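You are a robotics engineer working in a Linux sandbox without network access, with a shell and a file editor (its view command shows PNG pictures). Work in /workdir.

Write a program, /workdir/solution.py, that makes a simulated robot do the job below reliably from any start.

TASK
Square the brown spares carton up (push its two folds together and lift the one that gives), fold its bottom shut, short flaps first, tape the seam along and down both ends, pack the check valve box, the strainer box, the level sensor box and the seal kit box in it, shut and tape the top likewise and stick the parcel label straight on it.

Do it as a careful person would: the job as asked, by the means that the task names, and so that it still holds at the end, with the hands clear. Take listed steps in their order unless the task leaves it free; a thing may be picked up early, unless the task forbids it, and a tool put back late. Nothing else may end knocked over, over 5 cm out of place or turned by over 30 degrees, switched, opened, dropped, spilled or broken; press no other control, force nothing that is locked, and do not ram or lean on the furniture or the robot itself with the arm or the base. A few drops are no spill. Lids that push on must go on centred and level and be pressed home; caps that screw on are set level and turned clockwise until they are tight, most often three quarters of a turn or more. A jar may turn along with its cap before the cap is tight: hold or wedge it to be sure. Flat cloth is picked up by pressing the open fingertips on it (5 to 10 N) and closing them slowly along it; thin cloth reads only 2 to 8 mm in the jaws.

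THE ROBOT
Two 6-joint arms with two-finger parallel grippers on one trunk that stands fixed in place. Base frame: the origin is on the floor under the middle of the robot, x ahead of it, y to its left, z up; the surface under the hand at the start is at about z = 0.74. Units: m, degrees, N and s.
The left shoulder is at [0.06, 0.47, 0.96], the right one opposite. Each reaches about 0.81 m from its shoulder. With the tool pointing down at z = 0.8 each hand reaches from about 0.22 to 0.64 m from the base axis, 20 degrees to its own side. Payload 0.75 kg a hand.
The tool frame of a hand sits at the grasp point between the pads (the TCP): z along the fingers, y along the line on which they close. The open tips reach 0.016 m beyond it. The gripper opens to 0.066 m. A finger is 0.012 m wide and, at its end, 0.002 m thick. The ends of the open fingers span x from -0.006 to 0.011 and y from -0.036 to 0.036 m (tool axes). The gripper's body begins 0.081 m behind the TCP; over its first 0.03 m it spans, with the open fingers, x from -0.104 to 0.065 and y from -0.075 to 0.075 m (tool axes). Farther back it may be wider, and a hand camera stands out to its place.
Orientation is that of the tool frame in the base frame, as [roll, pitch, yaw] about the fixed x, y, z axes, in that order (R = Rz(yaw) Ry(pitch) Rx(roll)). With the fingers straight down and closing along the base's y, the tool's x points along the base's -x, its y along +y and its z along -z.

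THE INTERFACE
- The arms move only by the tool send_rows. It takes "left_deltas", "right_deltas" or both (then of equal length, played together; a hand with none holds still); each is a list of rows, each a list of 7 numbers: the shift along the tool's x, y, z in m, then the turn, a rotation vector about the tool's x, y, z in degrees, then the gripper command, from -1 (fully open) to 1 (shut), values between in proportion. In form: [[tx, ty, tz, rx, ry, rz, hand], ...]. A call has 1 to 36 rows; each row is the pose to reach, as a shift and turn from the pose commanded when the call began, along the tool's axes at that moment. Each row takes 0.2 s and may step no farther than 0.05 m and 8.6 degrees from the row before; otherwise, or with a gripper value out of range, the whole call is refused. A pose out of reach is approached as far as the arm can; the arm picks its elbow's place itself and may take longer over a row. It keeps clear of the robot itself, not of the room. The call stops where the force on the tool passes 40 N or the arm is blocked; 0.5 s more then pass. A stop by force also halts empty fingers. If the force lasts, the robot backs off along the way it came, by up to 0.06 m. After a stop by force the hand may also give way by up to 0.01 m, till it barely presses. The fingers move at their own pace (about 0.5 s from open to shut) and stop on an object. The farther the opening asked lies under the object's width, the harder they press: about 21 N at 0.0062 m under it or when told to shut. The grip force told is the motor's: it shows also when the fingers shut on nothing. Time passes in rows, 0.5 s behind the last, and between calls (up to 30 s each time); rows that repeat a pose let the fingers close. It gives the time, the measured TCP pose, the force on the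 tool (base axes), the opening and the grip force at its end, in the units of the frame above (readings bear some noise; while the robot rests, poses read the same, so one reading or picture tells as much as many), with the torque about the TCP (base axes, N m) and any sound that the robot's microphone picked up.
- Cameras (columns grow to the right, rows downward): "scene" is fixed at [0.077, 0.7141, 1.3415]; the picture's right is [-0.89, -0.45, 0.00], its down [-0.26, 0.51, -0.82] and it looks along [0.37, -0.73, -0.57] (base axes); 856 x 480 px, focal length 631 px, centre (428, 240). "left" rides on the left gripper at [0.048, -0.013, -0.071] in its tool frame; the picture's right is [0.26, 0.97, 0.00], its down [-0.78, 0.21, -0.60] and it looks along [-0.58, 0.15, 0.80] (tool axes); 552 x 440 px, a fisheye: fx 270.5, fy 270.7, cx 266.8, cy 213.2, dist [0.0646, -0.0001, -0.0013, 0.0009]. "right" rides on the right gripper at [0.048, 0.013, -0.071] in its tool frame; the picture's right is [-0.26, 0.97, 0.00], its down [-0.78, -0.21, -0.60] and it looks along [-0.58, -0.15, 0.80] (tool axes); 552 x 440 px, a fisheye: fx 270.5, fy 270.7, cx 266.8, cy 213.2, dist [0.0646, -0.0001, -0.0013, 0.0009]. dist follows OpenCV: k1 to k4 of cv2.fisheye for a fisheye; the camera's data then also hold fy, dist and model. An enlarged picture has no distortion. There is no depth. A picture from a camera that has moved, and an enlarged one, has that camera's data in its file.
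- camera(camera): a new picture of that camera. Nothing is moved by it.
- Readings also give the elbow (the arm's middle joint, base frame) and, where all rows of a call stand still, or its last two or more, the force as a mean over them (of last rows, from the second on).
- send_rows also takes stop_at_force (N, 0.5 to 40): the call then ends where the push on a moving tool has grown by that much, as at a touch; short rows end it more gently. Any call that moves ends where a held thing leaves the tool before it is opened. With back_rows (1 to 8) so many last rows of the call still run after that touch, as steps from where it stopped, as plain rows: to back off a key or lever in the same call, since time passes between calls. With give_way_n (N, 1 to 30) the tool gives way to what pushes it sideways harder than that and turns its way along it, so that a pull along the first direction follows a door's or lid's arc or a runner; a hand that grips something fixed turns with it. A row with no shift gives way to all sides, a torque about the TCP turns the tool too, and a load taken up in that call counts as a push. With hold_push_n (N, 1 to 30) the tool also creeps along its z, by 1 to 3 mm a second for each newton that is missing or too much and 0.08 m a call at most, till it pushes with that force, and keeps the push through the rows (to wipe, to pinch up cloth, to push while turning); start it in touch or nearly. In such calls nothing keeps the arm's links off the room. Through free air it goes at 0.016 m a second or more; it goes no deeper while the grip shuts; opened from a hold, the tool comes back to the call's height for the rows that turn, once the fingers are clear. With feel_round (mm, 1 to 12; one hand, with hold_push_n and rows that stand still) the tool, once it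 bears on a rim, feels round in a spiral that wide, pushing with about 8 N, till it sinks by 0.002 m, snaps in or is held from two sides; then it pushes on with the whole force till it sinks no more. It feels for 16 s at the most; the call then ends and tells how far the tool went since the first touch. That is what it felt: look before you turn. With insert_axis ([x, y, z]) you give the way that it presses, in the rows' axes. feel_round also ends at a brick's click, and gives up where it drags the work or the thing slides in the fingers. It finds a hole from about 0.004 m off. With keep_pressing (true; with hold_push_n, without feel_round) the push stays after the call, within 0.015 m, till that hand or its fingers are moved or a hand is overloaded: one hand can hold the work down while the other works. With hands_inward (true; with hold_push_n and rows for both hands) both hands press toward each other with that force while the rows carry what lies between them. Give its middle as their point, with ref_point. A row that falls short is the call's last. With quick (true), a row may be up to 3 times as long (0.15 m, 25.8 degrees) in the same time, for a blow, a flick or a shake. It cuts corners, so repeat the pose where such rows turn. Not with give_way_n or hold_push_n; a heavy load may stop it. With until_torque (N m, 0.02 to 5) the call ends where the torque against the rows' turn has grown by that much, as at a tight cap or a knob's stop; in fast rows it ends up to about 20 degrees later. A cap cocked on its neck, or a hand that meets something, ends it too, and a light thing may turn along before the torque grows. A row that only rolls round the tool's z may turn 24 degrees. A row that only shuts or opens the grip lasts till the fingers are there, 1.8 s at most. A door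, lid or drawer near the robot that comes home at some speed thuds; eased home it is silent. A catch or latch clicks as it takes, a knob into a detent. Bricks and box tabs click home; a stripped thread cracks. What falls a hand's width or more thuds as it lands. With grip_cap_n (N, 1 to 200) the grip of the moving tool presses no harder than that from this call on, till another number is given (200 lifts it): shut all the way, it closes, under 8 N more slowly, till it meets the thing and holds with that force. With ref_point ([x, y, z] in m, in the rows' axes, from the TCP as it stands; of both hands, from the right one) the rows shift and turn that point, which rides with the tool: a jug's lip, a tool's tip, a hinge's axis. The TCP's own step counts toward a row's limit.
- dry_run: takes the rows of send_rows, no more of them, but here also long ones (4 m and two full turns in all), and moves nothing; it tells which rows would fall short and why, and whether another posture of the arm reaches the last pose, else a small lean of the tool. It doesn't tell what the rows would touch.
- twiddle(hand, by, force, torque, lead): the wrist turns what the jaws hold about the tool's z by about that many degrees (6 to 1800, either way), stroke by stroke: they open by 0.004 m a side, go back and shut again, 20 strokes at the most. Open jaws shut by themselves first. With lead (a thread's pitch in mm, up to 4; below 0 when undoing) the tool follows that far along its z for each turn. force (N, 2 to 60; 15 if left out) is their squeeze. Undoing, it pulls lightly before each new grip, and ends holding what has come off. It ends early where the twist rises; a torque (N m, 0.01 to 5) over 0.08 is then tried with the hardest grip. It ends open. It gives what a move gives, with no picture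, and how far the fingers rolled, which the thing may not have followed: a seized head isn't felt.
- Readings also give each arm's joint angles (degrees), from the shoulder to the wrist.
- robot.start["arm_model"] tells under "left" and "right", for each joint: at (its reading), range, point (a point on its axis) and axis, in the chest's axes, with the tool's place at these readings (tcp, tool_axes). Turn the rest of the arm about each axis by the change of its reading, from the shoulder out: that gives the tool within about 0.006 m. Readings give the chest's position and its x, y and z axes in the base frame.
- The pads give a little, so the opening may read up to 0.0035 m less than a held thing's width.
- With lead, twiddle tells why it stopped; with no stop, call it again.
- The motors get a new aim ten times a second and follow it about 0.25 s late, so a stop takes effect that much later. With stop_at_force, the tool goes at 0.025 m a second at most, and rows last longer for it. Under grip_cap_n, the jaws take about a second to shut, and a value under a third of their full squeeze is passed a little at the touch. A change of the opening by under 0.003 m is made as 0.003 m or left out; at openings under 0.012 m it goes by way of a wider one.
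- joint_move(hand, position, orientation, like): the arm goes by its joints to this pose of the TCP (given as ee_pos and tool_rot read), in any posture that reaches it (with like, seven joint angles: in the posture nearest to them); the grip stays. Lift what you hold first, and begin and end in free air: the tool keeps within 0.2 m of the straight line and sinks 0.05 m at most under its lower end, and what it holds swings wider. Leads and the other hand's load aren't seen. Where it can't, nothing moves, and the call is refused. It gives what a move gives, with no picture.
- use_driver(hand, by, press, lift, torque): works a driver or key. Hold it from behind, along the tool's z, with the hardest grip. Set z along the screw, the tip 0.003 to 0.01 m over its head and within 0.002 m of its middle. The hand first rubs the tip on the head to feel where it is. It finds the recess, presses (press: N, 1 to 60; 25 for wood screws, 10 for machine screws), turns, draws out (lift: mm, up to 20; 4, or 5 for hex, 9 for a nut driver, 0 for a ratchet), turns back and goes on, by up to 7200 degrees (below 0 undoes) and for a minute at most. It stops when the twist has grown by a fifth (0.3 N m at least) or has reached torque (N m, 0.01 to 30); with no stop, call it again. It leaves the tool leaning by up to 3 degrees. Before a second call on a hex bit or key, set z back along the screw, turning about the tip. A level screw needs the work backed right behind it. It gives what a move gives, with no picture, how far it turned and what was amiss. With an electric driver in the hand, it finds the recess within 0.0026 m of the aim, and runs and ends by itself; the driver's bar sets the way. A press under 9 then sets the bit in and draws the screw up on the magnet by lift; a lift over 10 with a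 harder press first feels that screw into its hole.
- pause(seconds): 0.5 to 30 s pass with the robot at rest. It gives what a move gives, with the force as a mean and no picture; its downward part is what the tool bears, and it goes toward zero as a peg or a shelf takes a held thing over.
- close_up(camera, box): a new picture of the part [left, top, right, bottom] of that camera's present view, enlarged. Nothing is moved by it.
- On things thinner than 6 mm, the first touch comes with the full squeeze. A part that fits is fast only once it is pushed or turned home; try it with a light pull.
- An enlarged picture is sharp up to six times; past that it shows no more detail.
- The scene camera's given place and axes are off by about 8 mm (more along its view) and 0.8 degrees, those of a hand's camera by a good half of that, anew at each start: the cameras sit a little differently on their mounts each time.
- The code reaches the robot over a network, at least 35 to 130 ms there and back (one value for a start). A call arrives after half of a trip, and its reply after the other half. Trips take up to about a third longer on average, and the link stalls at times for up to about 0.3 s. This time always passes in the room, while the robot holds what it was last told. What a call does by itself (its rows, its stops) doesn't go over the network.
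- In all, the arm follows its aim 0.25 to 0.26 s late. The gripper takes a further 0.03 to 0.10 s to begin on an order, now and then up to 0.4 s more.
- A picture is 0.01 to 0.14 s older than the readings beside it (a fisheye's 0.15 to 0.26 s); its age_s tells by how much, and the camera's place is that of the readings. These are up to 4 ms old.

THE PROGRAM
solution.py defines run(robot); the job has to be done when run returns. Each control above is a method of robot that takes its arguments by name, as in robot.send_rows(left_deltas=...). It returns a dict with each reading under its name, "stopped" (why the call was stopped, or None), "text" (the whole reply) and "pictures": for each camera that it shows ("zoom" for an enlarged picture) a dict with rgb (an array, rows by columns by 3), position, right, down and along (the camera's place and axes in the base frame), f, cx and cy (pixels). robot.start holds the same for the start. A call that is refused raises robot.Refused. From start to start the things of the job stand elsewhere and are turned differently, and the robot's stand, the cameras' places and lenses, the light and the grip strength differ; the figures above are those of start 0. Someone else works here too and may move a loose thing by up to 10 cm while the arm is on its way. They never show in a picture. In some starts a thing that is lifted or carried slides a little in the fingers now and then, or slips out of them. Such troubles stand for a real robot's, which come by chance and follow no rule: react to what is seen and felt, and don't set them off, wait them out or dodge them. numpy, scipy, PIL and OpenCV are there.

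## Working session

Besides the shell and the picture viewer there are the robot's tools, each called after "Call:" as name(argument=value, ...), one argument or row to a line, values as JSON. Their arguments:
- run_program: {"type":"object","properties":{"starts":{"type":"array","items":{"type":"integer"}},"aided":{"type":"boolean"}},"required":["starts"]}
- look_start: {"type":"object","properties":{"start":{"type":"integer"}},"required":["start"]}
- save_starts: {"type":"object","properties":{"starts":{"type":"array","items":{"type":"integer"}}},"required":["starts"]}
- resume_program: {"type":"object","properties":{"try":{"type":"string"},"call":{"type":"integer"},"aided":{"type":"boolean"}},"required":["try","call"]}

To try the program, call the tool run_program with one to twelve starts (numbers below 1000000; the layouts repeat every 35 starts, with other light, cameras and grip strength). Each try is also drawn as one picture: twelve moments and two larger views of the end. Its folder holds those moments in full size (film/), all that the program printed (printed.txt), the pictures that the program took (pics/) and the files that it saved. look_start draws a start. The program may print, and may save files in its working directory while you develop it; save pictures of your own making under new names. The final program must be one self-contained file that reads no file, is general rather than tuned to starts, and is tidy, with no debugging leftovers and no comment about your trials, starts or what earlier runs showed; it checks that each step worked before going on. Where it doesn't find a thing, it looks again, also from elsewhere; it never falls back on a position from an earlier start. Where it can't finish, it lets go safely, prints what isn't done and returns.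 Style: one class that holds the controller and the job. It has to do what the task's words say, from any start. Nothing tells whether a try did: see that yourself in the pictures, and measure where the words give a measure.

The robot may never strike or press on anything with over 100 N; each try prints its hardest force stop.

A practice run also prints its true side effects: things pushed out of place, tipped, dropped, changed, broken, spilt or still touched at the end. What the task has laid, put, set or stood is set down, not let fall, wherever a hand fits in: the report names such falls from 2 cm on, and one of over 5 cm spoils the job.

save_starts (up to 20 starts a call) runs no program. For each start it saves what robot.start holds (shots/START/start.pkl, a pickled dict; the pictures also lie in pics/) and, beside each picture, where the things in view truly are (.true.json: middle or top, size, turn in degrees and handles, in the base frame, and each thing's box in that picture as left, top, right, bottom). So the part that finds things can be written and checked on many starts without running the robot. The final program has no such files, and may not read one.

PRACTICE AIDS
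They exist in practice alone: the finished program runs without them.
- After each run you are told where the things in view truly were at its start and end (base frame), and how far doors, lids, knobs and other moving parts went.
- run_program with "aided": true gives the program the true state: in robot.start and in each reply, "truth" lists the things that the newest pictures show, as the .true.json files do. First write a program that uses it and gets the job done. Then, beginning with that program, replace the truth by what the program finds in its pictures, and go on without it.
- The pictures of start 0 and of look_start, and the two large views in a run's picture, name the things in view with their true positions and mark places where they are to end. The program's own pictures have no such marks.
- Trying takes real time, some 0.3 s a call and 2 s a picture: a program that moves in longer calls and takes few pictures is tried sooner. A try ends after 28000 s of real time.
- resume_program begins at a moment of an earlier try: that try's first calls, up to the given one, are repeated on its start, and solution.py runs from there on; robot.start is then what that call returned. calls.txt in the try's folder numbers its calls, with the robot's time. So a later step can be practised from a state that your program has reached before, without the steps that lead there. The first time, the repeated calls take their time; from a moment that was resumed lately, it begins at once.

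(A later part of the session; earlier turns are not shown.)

View /workdir/tmp/m.png

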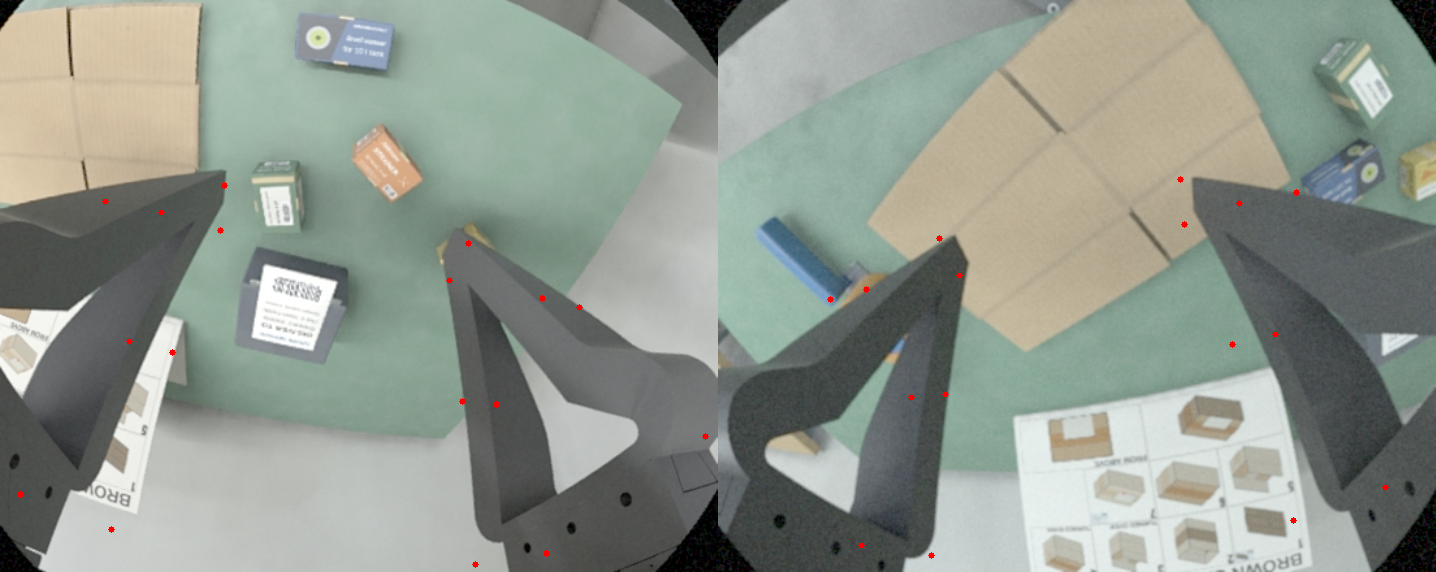

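```bash
cd /workdir && ls && ls src dev && wc -l src/*
```

```text
dev
last
lg
lg2
lg3
mk
mt
old
pics
runs
shots
solution.py
src
start0
tmp
tools_montage.py
walls
dev:
an.py
an_base.py
an_cal.py
an_cal2.py
an_t4.py
an_t5.py
an_tape.py
an_tape2.py
an_tape3.py
base.py
consts.py
devtail.py
e1.py
e2.py
e3.py
e4.py
e5.py
lay.py
mock.py
plot_lay.py
plot_top.py
t1.py
t2.py
truthful.py
x1.py
x10.py
x11.py
x12.py
x13.py
x14.py
x2.py
x3.py
x4.py
x5.py
x6.py
x7.py
x8.py
x9.py
y1.py
y2.py

src:
00_geom.py
20_motion.py
45_plan.py
50_carton.py
55_boxes.py
60_tape.py
65_label.py
  332 src/00_geom.py
  299 src/20_motion.py
   65 src/45_plan.py
  178 src/50_carton.py
  116 src/55_boxes.py
  103 src/60_tape.py
   50 src/65_label.py
 1143 total
```

```bash
cd /workdir && cat src/00_geom.py src/20_motion.py
```

```text
"""Erects, tapes, packs and labels a carton with two soft arms."""
from functools import lru_cache

import cv2
import numpy as np
from scipy.ndimage import map_coordinates
from scipy.optimize import least_squares
from scipy.spatial.distance import cdist
from scipy.spatial.transform import Rotation

TABLE = 0.74
PLATE = 0.84
UP = np.array([0.0, 0.0, 1.0])
SIDE = {"left": 1, "right": -1}
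SHOULDER = {hand: np.array([0.06, 0.47 * s, 0.96]) for hand, s in SIDE.items()}
OWN_END = {"left": 0, "right": 180}
LOW = np.array([-175.0, -104, 2, -175, -105, -175])
HIGH = np.array([175.0, 70, 178, 175, 126, 175])
GIVE = np.array([0.6, 0.21, 0.25, 0.6, 0.5, 0.6])
JAW = 0.066
TIP = 0.016

# The carton. Its frame lies on the table under its middle, x along the seam toward the left hand.
LONG, WIDE, WALL, FLAP = 0.22, 0.15, 0.096, 0.075
END = 0.113
SHUT = {"bottom": 0.174, "top": 0.1}

# The tape gun as it lies: x along the handle toward the roller, z up.
ROLLER, ROLLER_RADIUS = np.array([0.1415, -0.0505, 0]), 0.012
GUN_HEIGHT, GUN_MASS = 0.029, 0.45
GUN_OUTLINE = np.array([(x, y, z) for z in (-0.027, 0.025) for x, y in (
    (-0.154, -0.017), (-0.016, 0.01), (0, 0.047), (0.037, 0.063), (0.09, 0.03), (0.154, -0.05), (0.135, -0.063))])

# The boxes in packing order, and where each goes in the carton.
BOXES = {"check valve": (0.07, 0.045, 0.035), "strainer": (0.06, 0.04, 0.04),
         "level sensor": (0.08, 0.04, 0.03), "seal kit": (0.055, 0.045, 0.028)}
SLOTS = {"check valve": (0.016, -0.029), "strainer": (0.022, 0.031),
         "level sensor": (-0.055, 0.032), "seal kit": (-0.06, -0.03)}
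LABEL, LABEL_HEIGHT = (0.076, 0.114), 0.075


class Trouble(Exception):
    """A step could not be done."""


# ---------------------------------------------------------------- geometry

def vec(*values):
    return np.array(values, float)


def unit(v):
    v = np.asarray(v, float)
    return v / np.linalg.norm(v, axis=-1, keepdims=True)


def sin(degrees):
    return np.sin(np.radians(degrees))


def cos(degrees):
    return np.cos(np.radians(degrees))


def heading(v):
    return np.degrees(np.arctan2(v[1], v[0]))


def wrap(degrees, period=360):
    return (degrees + period / 2) % period - period / 2


def rx(degrees):
    c, s = cos(degrees), sin(degrees)
    return np.array([[1, 0, 0], [0, c, -s], [0, s, c]])


def ry(degrees):
    c, s = cos(degrees), sin(degrees)
    return np.array([[c, 0, s], [0, 1, 0], [-s, 0, c]])


def rz(degrees):
    c, s = cos(degrees), sin(degrees)
    return np.array([[c, -s, 0], [s, c, 0], [0, 0, 1]])


def turn(rotvec):
    return cv2.Rodrigues(np.radians(np.asarray(rotvec, float)))[0]


def turn_of(matrix):
    return Rotation.from_matrix(matrix[:3, :3]).as_rotvec(degrees=True)


def pose(position=(0, 0, 0), matrix=None):
    frame = np.eye(4)
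    frame[:3, 3] = position
    if matrix is not None:
        frame[:3, :3] = matrix
    return frame


def inv(frame):
    return pose(-frame[:3, :3].T @ frame[:3, 3], frame[:3, :3].T)


def carry(frame, points):
    return np.asarray(points, float) @ frame[:3, :3].T + frame[:3, 3]


def shifted(frame, by):
    return pose(frame[:3, 3] + np.asarray(by, float), frame[:3, :3])


def blend(a, b, share):
    return pose(a[:3, 3] + (b[:3, 3] - a[:3, 3]) * share,
                a[:3, :3] @ turn(turn_of(inv(a) @ b) * share))


def aim(z, x=None, y=None):
    """Axes with the given z, and with x or y as near to the given one as can be."""
    z = unit(z)
    x = unit(np.cross(y, z)) if x is None else unit(x - z * (np.asarray(x) @ z))
    return np.column_stack([x, np.cross(z, x), z])


def tool_at(place, matrix, point=(0, 0, 0)):
    """The tool pose that brings a point of the tool to a place."""
    return pose(np.asarray(place, float) - matrix @ np.asarray(point, float), matrix)


def on_table(x, y, yaw, height=0.0):
    return pose((x, y, TABLE + height), rz(yaw))


def yaw_of(frame):
    return heading(frame[:3, 0])


def block(frame, low, high):
    """An obstacle that spans from low to high in a frame."""
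    low, high = np.asarray(low, float), np.asarray(high, float)
    return inv(frame @ pose((low + high) / 2)), (high - low) / 2


def distances(blocks, points):
    """How far each point lies outside each block (below 0: inside)."""
    frames, halves = np.array([b[0] for b in blocks]), np.array([b[1] for b in blocks])
    out = np.abs(points @ frames[:, :3, :3].transpose(0, 2, 1) + frames[:, None, :3, 3]) - halves[:, None]
    return np.linalg.norm(np.maximum(out, 0), axis=2) + np.minimum(out.max(2), 0)


def outline(first, last, half, z=0.02):
    """Points round a rectangle that runs from first to last along x."""
    xs, ys = [np.linspace(a, b, 2 + int((b - a) / 0.025)) for a, b in ((first, last), (-half, half))]
    return np.array([(x, y, z) for x in xs for y in (-half, half)] + [(x, y, z) for x in (first, last) for y in ys])


def leaning(tilt, toward, camera="across"):
    """Tool axes that point down and lean back toward a heading, with the hand's camera across, under or over."""
    back = vec(cos(toward), sin(toward), 0)
    front = {"across": np.cross(UP, back), "under": back - UP, "over": UP - back}[camera]
    return aim(-back * sin(tilt) - UP * cos(tilt), front)


def spread(ways, step, twist):
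    """Closely spaced poses along ways of equal length, the same number for each."""
    poses = [[] for _ in ways]
    for leg in range(len(ways[0]) - 1):
        moves = [inv(way[leg]) @ way[leg + 1] for way in ways]
        count = max(max(np.linalg.norm(m[:3, 3]) / step, np.linalg.norm(turn_of(m)) / twist) for m in moves)
        count = max(1, int(np.ceil(count - 1e-6)))
        for way, some in zip(ways, poses):
            some += [blend(way[leg], way[leg + 1], (i + 1) / count) for i in range(count)]
    return poses


ROLLS = (pose(), pose(matrix=rz(180)))


# -------------------------------------------------------------- kinematics

def links(hand, q):
    """Tool pose, joint axes and joint places at the joint angles q."""
    s = SIDE[hand]
    waist = rz(-s * q[0])
    upper = waist @ ry(q[1])
    fore = upper @ ry(q[2])
    rolled = fore @ rz(-s * q[3])
    bent = rolled @ ry(q[4])
    shoulder = SHOULDER[hand]
    elbow = shoulder + upper @ vec(0.06, 0, 0.3)
    wrist = elbow + 0.3 * fore[:, 2]
    tool = pose(wrist + 0.2 * bent[:, 2], bent @ rz(-s * q[5]))
    axes = [-s * UP, waist[:, 1], waist[:, 1], -s * fore[:, 2], rolled[:, 1], -s * bent[:, 2]]
    return tool, np.array(axes), np.array([shoulder, shoulder, elbow, wrist, wrist, wrist])


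def forward(hand, q):
    return links(hand, q)[0]


def stretch(hand, tool):
    """How far the wrist is from the shoulder."""
    return np.linalg.norm(tool[:3, 3] - 0.2 * tool[:3, 2] - SHOULDER[hand])


def inverse(hand, tool, near=None, margin=3.0):
    """Joint angles for a tool pose (the wrist posture nearest to near), or None."""
    s = SIDE[hand]
    w = tool[:3, 3] - 0.2 * tool[:3, 2] - SHOULDER[hand]
    out, far, upper = np.hypot(w[0], w[1]), np.linalg.norm(w), np.hypot(0.06, 0.3)
    if not 0.1 < far < 0.602:
        return None
    lean = np.degrees(np.arctan2(out, w[2]) - np.arccos((far ** 2 + upper ** 2 - 0.09) / (2 * far * upper)))
    q1, q2 = -s * heading(w), lean - heading((0.3, 0.06))
    q3 = heading((w[2] - upper * cos(lean), out - upper * sin(lean))) % 360 - q2
    m = (rz(-s * q1) @ ry(q2 + q3)).T @ tool[:3, :3]
    q4, q6 = -s * heading(m[:2, 2]), -s * heading((-m[2, 0], m[2, 1]))
    q5 = np.degrees(np.arccos(np.clip(m[2, 2], -1, 1)))
    both = [vec(q1, q2, q3, wrap(q4), q5, wrap(q6)), vec(q1, q2, q3, wrap(q4 + 180), -q5, wrap(q6 + 180))]
    if near is None:
        q = min(both, key=lambda q: abs(q[3]))
    else:
        q = min(both, key=lambda q: np.abs(q - near)[3:5].sum())
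    return q if (q > LOW + margin).all() and (q < HIGH - margin).all() else None


def trace(hand, q, poses):
    """The joint path from q through closely spaced poses, or None."""
    path = [q]
    for tool in poses:
        path.append(inverse(hand, tool, path[-1], 1.5))
        if path[-1] is None or np.abs(path[-1] - path[-2]).max() > 60:
            return None
    return path[1:]


def postures(hand, way):
    """The joint paths along a way, one for each wrist posture that can follow it."""
    q = inverse(hand, way[0], None, -360)
    if q is None:
        return []
    poses = way[:1] + spread([way], 0.03, 10)[0]
    paths = [trace(hand, first, poses) for first in (q, vec(*q[:3], wrap(q[3] + 180), -q[4], wrap(q[5] + 180)))]
    return [np.array(path) for path in paths if path]


def strain(path):
    """How near a joint path comes to limits, to a straight elbow or to a straight wrist (0: not near)."""
    limit = np.minimum(path - LOW, HIGH - path).min()
    return (max(0, 12 - limit) / 6) ** 2 + (max(0, 60 - path[:, 2].min()) / 12) ** 2 + (
        max(0, 20 - np.abs(path[:, 4]).min()) / 10) ** 2


def weight_torques(hand, q, load=None):
    """Torque of the arm's own weight, and of a load (mass, place in the tool), on each joint."""
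    tool, axes, places = links(hand, q)
    shoulder, elbow, wrist = places[1:4]
    masses = [(1, 0.80, shoulder + 0.65 * (elbow - shoulder)), (2, 0.32, elbow + 0.35 * (wrist - elbow)),
              (3, 0.41, elbow + 0.85 * (wrist - elbow)), (4, 0.12, carry(tool, (0, 0, -0.15))),
              (5, 0.55, carry(tool, (-0.015, 0, -0.1)))]
    if load is not None:
        masses.append((5, load[0], carry(tool, load[1])))
    torques = np.zeros(6)
    for last, mass, place in masses:
        lever = place - places[:last + 1]
        torques[:last + 1] += 9.81 * mass * (axes[:last + 1, 1] * lever[:, 0] - axes[:last + 1, 0] * lever[:, 1])
    return torques


def push_torques(hand, q, force, point=(0, 0, 0)):
    """The joint torques with which a point of the tool exerts a force."""
    tool, axes, places = links(hand, q)
    return (axes * np.cross(carry(tool, point) - places, force)).sum(1)


@lru_cache(maxsize=None)
def hand_points(opening=JAW):
    """Outermost points of the gripper in the tool frame."""
    points = []
    for s in (-1, 1):
        points += [(x, s * (opening / 2 + 0.002), 0.016) for x in (-0.006, 0.008)]
        points += [(x, s * (opening / 2 + y), -0.058) for x in (-0.031, 0.028) for y in (0.006, 0.028)]
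        points += [(x, s * (opening / 2 + y), -0.02) for x in (-0.018, 0.018) for y in (0.003, 0.014)]
        points += [(x, s * 0.075, z) for x in (-0.025, 0.025) for z in (-0.078, -0.105)]
        points += [(x, s * 0.025, z) for x in (0.04, 0.065) for z in (-0.07, -0.095)]
        points += [(x, s * 0.022, z) for x in (-0.115, -0.06) for z in (-0.088, -0.135)]
        points += [(x, s * 0.035, z) for x in (-0.035, 0.035) for z in (-0.15, -0.22)]
    return np.array(points)


# ----------------------------------------------------------------- cameras

def project(view, points):
    local = (np.asarray(points, float) - view["pose"][:3, 3]) @ view["pose"][:3, :3]
    if view.get("model") == "fisheye":
        out = np.hypot(local[..., 0], local[..., 1]) + 1e-12
        angle = np.arctan2(out, local[..., 2])
        scale = angle * np.polyval([*view["dist"][::-1], 1], angle ** 2) / out
    else:
        scale = 1 / np.maximum(local[..., 2], 1e-3)
    return local[..., :2] * scale[..., None] * (view["f"], view.get("fy", view["f"])) + (view["cx"], view["cy"])


def rays(view, pixels):
    flat = (np.asarray(pixels, float) - (view["cx"], view["cy"])) / (view["f"], view.get("fy", view["f"]))
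    depth = np.ones(flat.shape[:-1])
    if view.get("model") == "fisheye":
        angle = out = np.linalg.norm(flat, axis=-1) + 1e-12
        for _ in range(8):
            angle = out / np.polyval([*view["dist"][::-1], 1], angle ** 2)
        flat, depth = flat * (np.sin(angle) / out)[..., None], np.cos(angle)
    return unit(np.concatenate([flat, depth[..., None]], -1)) @ view["pose"][:3, :3].T


def on_level(view, pixels, height):
    ray, eye = rays(view, pixels), view["pose"][:3, 3]
    return eye + ray * ((height - eye[2]) / np.minimum(ray[..., 2], -0.02))[..., None]


def camera_pose(picture):
    axes = np.column_stack([picture["right"], picture["down"], picture["along"]])
    return pose(picture["position"], Rotation.from_matrix(axes).as_matrix())


def nudge(values):
    """A small pose from a shift in mm and a turn in degrees."""
    return pose(np.asarray(values[:3]) / 1000, turn(values[3:6]))


# --------------------------------------------------------------- the robot

class CartonPacker:
    """The controller of both arms, and the job."""

    def __init__(self, robot):
        self.robot = robot
        self.reading = robot.start
        self.heard = []
        self.offset = {hand: np.zeros(6) for hand in SIDE}
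        self.flex = {hand: vec(0, 0, -0.1, -0.1, -0.1, 0) for hand in SIDE}
        self.mount = {hand: inv(self.read_pose(hand)) @ camera_pose(robot.start["pictures"][hand]) for hand in SIDE}
        self.mount_error = {hand: np.eye(4) for hand in SIDE}
        self.scene_error = np.eye(4)
        self.load = {hand: None for hand in SIDE}
        self.cargo = {hand: np.zeros((0, 3)) for hand in SIDE}
        self.gap = {hand: JAW for hand in SIDE}
        self.push = {hand: np.zeros(3) for hand in SIDE}
        self.tip = {hand: np.zeros(3) for hand in SIDE}
        self.command = {hand: self.read_pose(hand) for hand in SIDE}
        self.goal = {hand: self.joints(hand) for hand in SIDE}
        self.drag = {hand: np.zeros(6) for hand in SIDE}
        self.trim = {hand: np.zeros(6) for hand in SIDE}
        self.adrift = {hand: True for hand in SIDE}
        self.blocks = {"table": block(pose(), (0, -2, 0), (2, 2, TABLE)),
                       "stand": block(pose(), (-1, -0.7, 0), (0.18, 0.7, PLATE))}
        self.things = {}

    # ---- readings

    def call(self, name, **arguments):
        reply = getattr(self.robot, name)(**arguments)
        self.reading = {**self.reading, **reply}
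        self.heard += str(reply.get("heard", "")).replace(",", " ").split()
        return reply

    def read_pose(self, hand):
        axes = Rotation.from_euler("xyz", self.reading[hand + "_tool_rot"], degrees=True)
        return pose(self.reading[hand + "_ee_pos"], axes.as_matrix())

    def read_joints(self, hand):
        return np.delete(np.array(self.reading[hand + "_joint angles"], float), 2)

    def joint_error(self, hand, q):
        return self.offset[hand] + self.flex[hand] * weight_torques(hand, q, self.load[hand])

    def joints(self, hand):
        """The true joint angles, as far as the calibration knows them."""
        q = self.read_joints(hand)
        return q + self.joint_error(hand, q)

    def where(self, hand):
        return forward(hand, self.joints(hand))

    def aimed(self, hand):
        return forward(hand, self.goal[hand])

    def opening(self, hand):
        return self.reading[hand + "_opening"]

    # ---- motion

    def command_for(self, hand, q, drag, push=(0, 0, 0)):
        """The pose to ask for, so that the joints come to rest at q despite sag, friction and a push."""
        torques = weight_torques(hand, q, self.load[hand])
        sag = vec(0, 0.21, 0.08, 0.6, 0.25, 0) * torques
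        friction = vec(0.13, 0.5 + 0.06 * torques[1], 0.25, 0.1, 0.15, 0.15)
        asked = q - self.joint_error(hand, q) - sag + friction * drag + self.trim[hand]
        asked += GIVE * push_torques(hand, q, push, self.tip[hand])
        asked[2] = max(asked[2], 19)
        return forward(hand, asked)

    def anchor(self, hand):
        """Makes the commanded pose known again, in free air."""
        q, self.trim[hand], self.drag[hand] = self.joints(hand), np.zeros(6), np.zeros(6)
        target = self.command_for(hand, q, 0)
        angles = Rotation.from_matrix(target[:3, :3]).as_euler("xyz", degrees=True)
        try:
            reply = self.call("joint_move", hand=hand, position=target[:3, 3].tolist(), orientation=angles.tolist(),
                              like=np.insert(q, 2, 0).tolist())
        except self.robot.Refused:
            return
        self.command[hand], self.goal[hand], self.adrift[hand] = target, q, bool(reply["stopped"])

    def follow(self, paths, gaps=None, pushes=None, rest=0):
        """Plays joint paths of one or both arms together.

        gaps are the jaws' openings: one value, or a list spread over the path.
        pushes are forces to exert; they build up along the path and then stay.
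        """
        moving = max(len(path) for path in paths.values())
        steps = [{} for _ in range(moving + rest)]
        for hand, path in paths.items():
            q, drag = self.goal[hand], self.drag[hand]
            gap = np.atleast_1d((gaps or {}).get(hand, self.gap[hand]))
            push = np.asarray((pushes or {}).get(hand, self.push[hand]), float)
            for i, step in enumerate(steps):
                goal, share = path[min(i, len(path) - 1)], min((i + 1) / moving, 1)
                drag = np.clip(drag + (goal - q) / 0.4, -1, 1)
                force = self.push[hand] + (push - self.push[hand]) * share
                step[hand] = (self.command_for(hand, goal, drag, force), goal, drag, force,
                              np.interp(share, np.linspace(0, 1, len(gap)), gap))
                q = goal
        stops = 0
        while steps:
            steps = self.bridged(steps)
            stopped = self.send(steps[:36])
            if not stopped:
                steps = steps[36:]
                continue
            stops += 1
            if stops > 1 or "force" not in stopped:
                raise Trouble(stopped)
            misses = [sum(np.abs(step[hand][1] - self.goal[hand]).sum() for hand in step) for step in steps[:36]]
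            steps = steps[int(np.argmin(misses)):]

    def bridged(self, steps):
        """The steps, with more of them wherever one would be too long for a row."""
        hands, out = list(steps[0]), []
        last = {hand: self.command[hand] for hand in hands}
        for step in steps:
            between = spread([[last[hand], step[hand][0]] for hand in hands], 0.045, 8.2)
            out += [{hand: (poses[i], *step[hand][1:]) for hand, poses in zip(hands, between)}
                    for i in range(len(between[0]))]
            last = {hand: step[hand][0] for hand in hands}
        return out

    def send(self, steps):
        """Sends one call of rows and tells why it stopped, if it did."""
        rows = {}
        for hand in steps[0]:
            moves = [(inv(self.command[hand]) @ step[hand][0], 1 - 2 * step[hand][4] / JAW) for step in steps]
            rows[hand + "_deltas"] = [[*map(float, (*move[:3, 3], *turn_of(move), np.clip(grip, -1, 1)))]
                                      for move, grip in moves]
        stopped = self.call("send_rows", **rows)["stopped"]
        for hand, step in steps[-1].items():
            self.command[hand], self.goal[hand], self.drag[hand], self.push[hand], self.gap[hand] = step
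        for hand in SIDE:
            if stopped and (hand in steps[0] or hand in stopped):
                self.command[hand], self.goal[hand] = self.read_pose(hand), self.joints(hand)
                self.adrift[hand], self.push[hand] = True, np.zeros(3)
        return stopped

    def glide(self, left=None, right=None, step=0.02, twist=6.0, rest=1, **options):
        """Moves the tools along straight lines through the given poses."""
        ways = {hand: way if isinstance(way, list) else [way]
                for hand, way in (("left", left), ("right", right)) if way is not None}
        legs = max(len(way) for way in ways.values())
        ways = {hand: [self.aimed(hand)] + (way + [way[-1]] * legs)[:legs] for hand, way in ways.items()}
        paths = {}
        for hand, poses in zip(ways, spread(list(ways.values()), step, twist)):
            paths[hand] = trace(hand, self.goal[hand], poses)
            if paths[hand] is None:
                raise Trouble(f"the {hand} hand cannot reach {poses[-1][:3, 3].round(3)}")
        self.follow(paths, rest=rest, **options)

    def settle(self, *hands, within=0.002, rounds=3):
        """Trims the command till the tools stand where they are aimed."""
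        for _ in range(rounds):
            off = [hand for hand in hands
                   if np.linalg.norm(self.where(hand)[:3, 3] - self.aimed(hand)[:3, 3]) > within]
            if not off:
                break
            for hand in off:
                self.trim[hand] = np.clip(self.trim[hand] + 0.8 * (self.goal[hand] - self.joints(hand)), -1.5, 1.5)
            self.follow({hand: [self.goal[hand]] for hand in off}, rest=1)

    def jaws(self, left=None, right=None):
        gaps = {hand: gap for hand, gap in (("left", left), ("right", right)) if gap is not None}
        self.follow({hand: [self.goal[hand]] for hand in gaps}, gaps, rest=3)

    def press(self, hand, force):
        """Builds up a force, or lets it go, where the tool stands."""
        self.follow({hand: [self.goal[hand]] * 3}, pushes={hand: force}, rest=1)

    # ---- free travel

    def body(self, hand, q, gap=JAW):
        """Points of the hand, of what it holds and of the forearm, and the thickness round each."""
        tool, _, places = links(hand, q)
        points = np.vstack([carry(tool, np.vstack([hand_points(gap), self.cargo[hand]])),
                            np.linspace(places[2], places[3], 7)])
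        return points, 0.04 * (np.arange(len(points)) >= len(points) - 7)

    def room(self, hand, q, without=(), gap=JAW):
        """The free space between an arm and each obstacle, the other arm last."""
        points, thick = self.body(hand, q, gap)
        blocks = [value for name, value in self.blocks.items() if name not in without]
        space = (distances(blocks, points) - thick).min(1)
        if "arm" in without:
            return space
        other = "left" if hand == "right" else "right"
        others, thicker = self.body(other, self.goal[other])
        return np.append(space, (cdist(points, others) - thick[:, None] - thicker).min() - 0.02)

    def route(self, hand, goal):
        """Joint waypoints to the goal that keep clear of all obstacles."""
        start, lever = self.goal[hand], vec(10, 10, 8, 4, 4, 3) / 1000
        need = np.minimum(0.03, np.minimum(self.room(hand, start), self.room(hand, goal)) - 0.003)
        known = {}

        def free(a, b):
            key = (*a, *b)
            if key not in known:
                shares = np.linspace(0, 1, 3 + int(np.abs(b - a) @ lever / 0.04))[1:]
                shares = shares[np.argsort(np.abs(shares - 0.5))]
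                known[key] = all((self.room(hand, a + (b - a) * share) >= need).all() for share in shares)
            return known[key]

        def exits(q):
            tool = forward(hand, q)
            moves = [UP * 0.06, UP * 0.13, UP * 0.22, -tool[:3, 2] * 0.06, UP * 0.07 - tool[:3, 2] * 0.1]
            found = [inverse(hand, shifted(tool, move), q) for move in moves]
            found += [q - vec(0, more, 0, 0, 0, 0) for more in (15, 30, 50)]
            return [q] + [p for p in found if p is not None and abs(p[3] - q[3]) < 60 and p[1] > -70]

        ways = [[start, a, b, goal] for a in exits(start) for b in exits(goal)]
        ways.sort(key=lambda way: (np.abs(np.diff(way, axis=0)) @ lever).sum())
        chance = np.random.default_rng(0)
        for way in [ways[i] for i in chance.integers(len(ways), size=400)]:
            middle = (way[1] + way[2]) / 2 + chance.normal(size=6) * (20, 15, 20, 15, 25, 15) - (0, 20, 0, 0, 0, 0)
            ways.append(way[:2] + [np.clip(middle, LOW + (10, 35, 45, 10, 10, 10), HIGH - 20)] + way[2:])
        for way in ways:
            legs = [(a, b) for a, b in zip(way, way[1:]) if a is not b]
            if all(free(a, b) for a, b in legs):
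                return [b for _, b in legs]
        raise Trouble(f"the {hand} arm finds no free way")

    def travel(self, hand, goal, gap=None):
        """Moves an arm through free air to joint angles."""
        if self.adrift[hand]:
            self.anchor(hand)
        self.trim[hand], path = np.zeros(6), [self.goal[hand]]
        for end in self.route(hand, goal):
            probes = [forward(hand, q) for q in np.linspace(path[-1], end, 13)]
            moves = [inv(a) @ b for a, b in zip(probes, probes[1:])]
            count = 12 * max(max(np.linalg.norm(m[:3, 3]) / 0.035, np.linalg.norm(turn_of(m)) / 7) for m in moves)
            count = int(np.ceil(max(count, np.abs(end - path[-1]).max() / 10, 1)))
            path += list(np.linspace(path[-1], end, count + 1)[1:])
        self.follow({hand: path[1:]}, None if gap is None else {hand: gap}, {hand: np.zeros(3)}, rest=1)

    def effort(self, hand, path, without, gap=JAW):
        """How awkward a joint path is: near limits, or near things that are not being worked on."""
        blocks = [value for name, value in self.blocks.items() if name not in without]
        bodies = [self.body(hand, q, gap) for q in path[::-3]]
        return strain(path) + max(np.maximum(0.012 + thick - distances(blocks, points), 0).sum()
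                                  for points, thick in bodies) / 0.01

    def easiest(self, hand, ways, costs=None, without=("carton",), gap=JAW):
        """The cost and number of the easiest way, and the joint angles to begin it with."""
        costs = costs or [0] * len(ways)
        options = [(self.effort(hand, path, without, gap) + np.abs(path[0] - self.goal[hand]).sum() / 400 + costs[i],
                    i, path[0]) for i, way in enumerate(ways) for path in postures(hand, way)]
        return min(options, key=lambda option: option[0], default=(np.inf, None, None))

    def approach(self, hand, *ways, gap=None, **options):
        """Goes to the start of the easiest way, in a posture that can follow it. Tells which way that is."""
        _, which, first = self.easiest(hand, ways, gap=self.gap[hand] if gap is None else gap, **options)
        if first is None:
            raise Trouble(f"the {hand} hand cannot work at {ways[0][-1][:3, 3].round(3)}")
        self.travel(hand, first, gap)
        return which

    def line_up(self, tool, stations, gaps, styles=({},)):
        """Brings hands to the first station of a move, each in the style and roll that suit it best.

        tool(hand, *station, **style) gives a pose; the result is that function with the choices made.
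        """
        options, chosen = [(style, roll) for style in styles for roll in ROLLS], {}
        for hand, gap in gaps.items():
            ways = [[tool(hand, *station, **style) @ roll for station in stations] for style, roll in options]
            chosen[hand] = options[self.approach(hand, *ways, gap=gap)]
        return lambda hand, *station: tool(hand, *station, **chosen[hand][0]) @ chosen[hand][1]

    def both(self, tool, stations, **options):
        self.glide(*[[tool(hand, *station) for station in stations] for hand in SIDE], **options)

    def back_off(self, hand, by):
        self.glide(**{hand: shifted(self.aimed(hand), by)}, step=0.012, pushes={hand: np.zeros(3)})

    def park(self, hand):
        self.travel(hand, vec(-5, -25, 95, 0, 90, 0))

    # ---- pictures

    def view_of(self, camera, picture):
        view = {key: picture[key] for key in ("rgb", "f", "fy", "cx", "cy", "dist", "model") if key in picture}
        view["camera"], view["told"] = camera, camera_pose(picture)
        if camera == "scene":
            view["pose"] = self.scene_error @ view["told"]
        else:
            view["q"], view["opening"] = self.read_joints(camera), self.opening(camera)
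            view["lens"] = inv(self.read_pose(camera) @ self.mount[camera]) @ view["told"]
            view["pose"] = self.where(camera) @ self.mount[camera] @ self.mount_error[camera] @ view["lens"]
        return view

    def look(self, camera):
        return self.view_of(camera, self.call("camera", camera=camera)["pictures"][camera])
```

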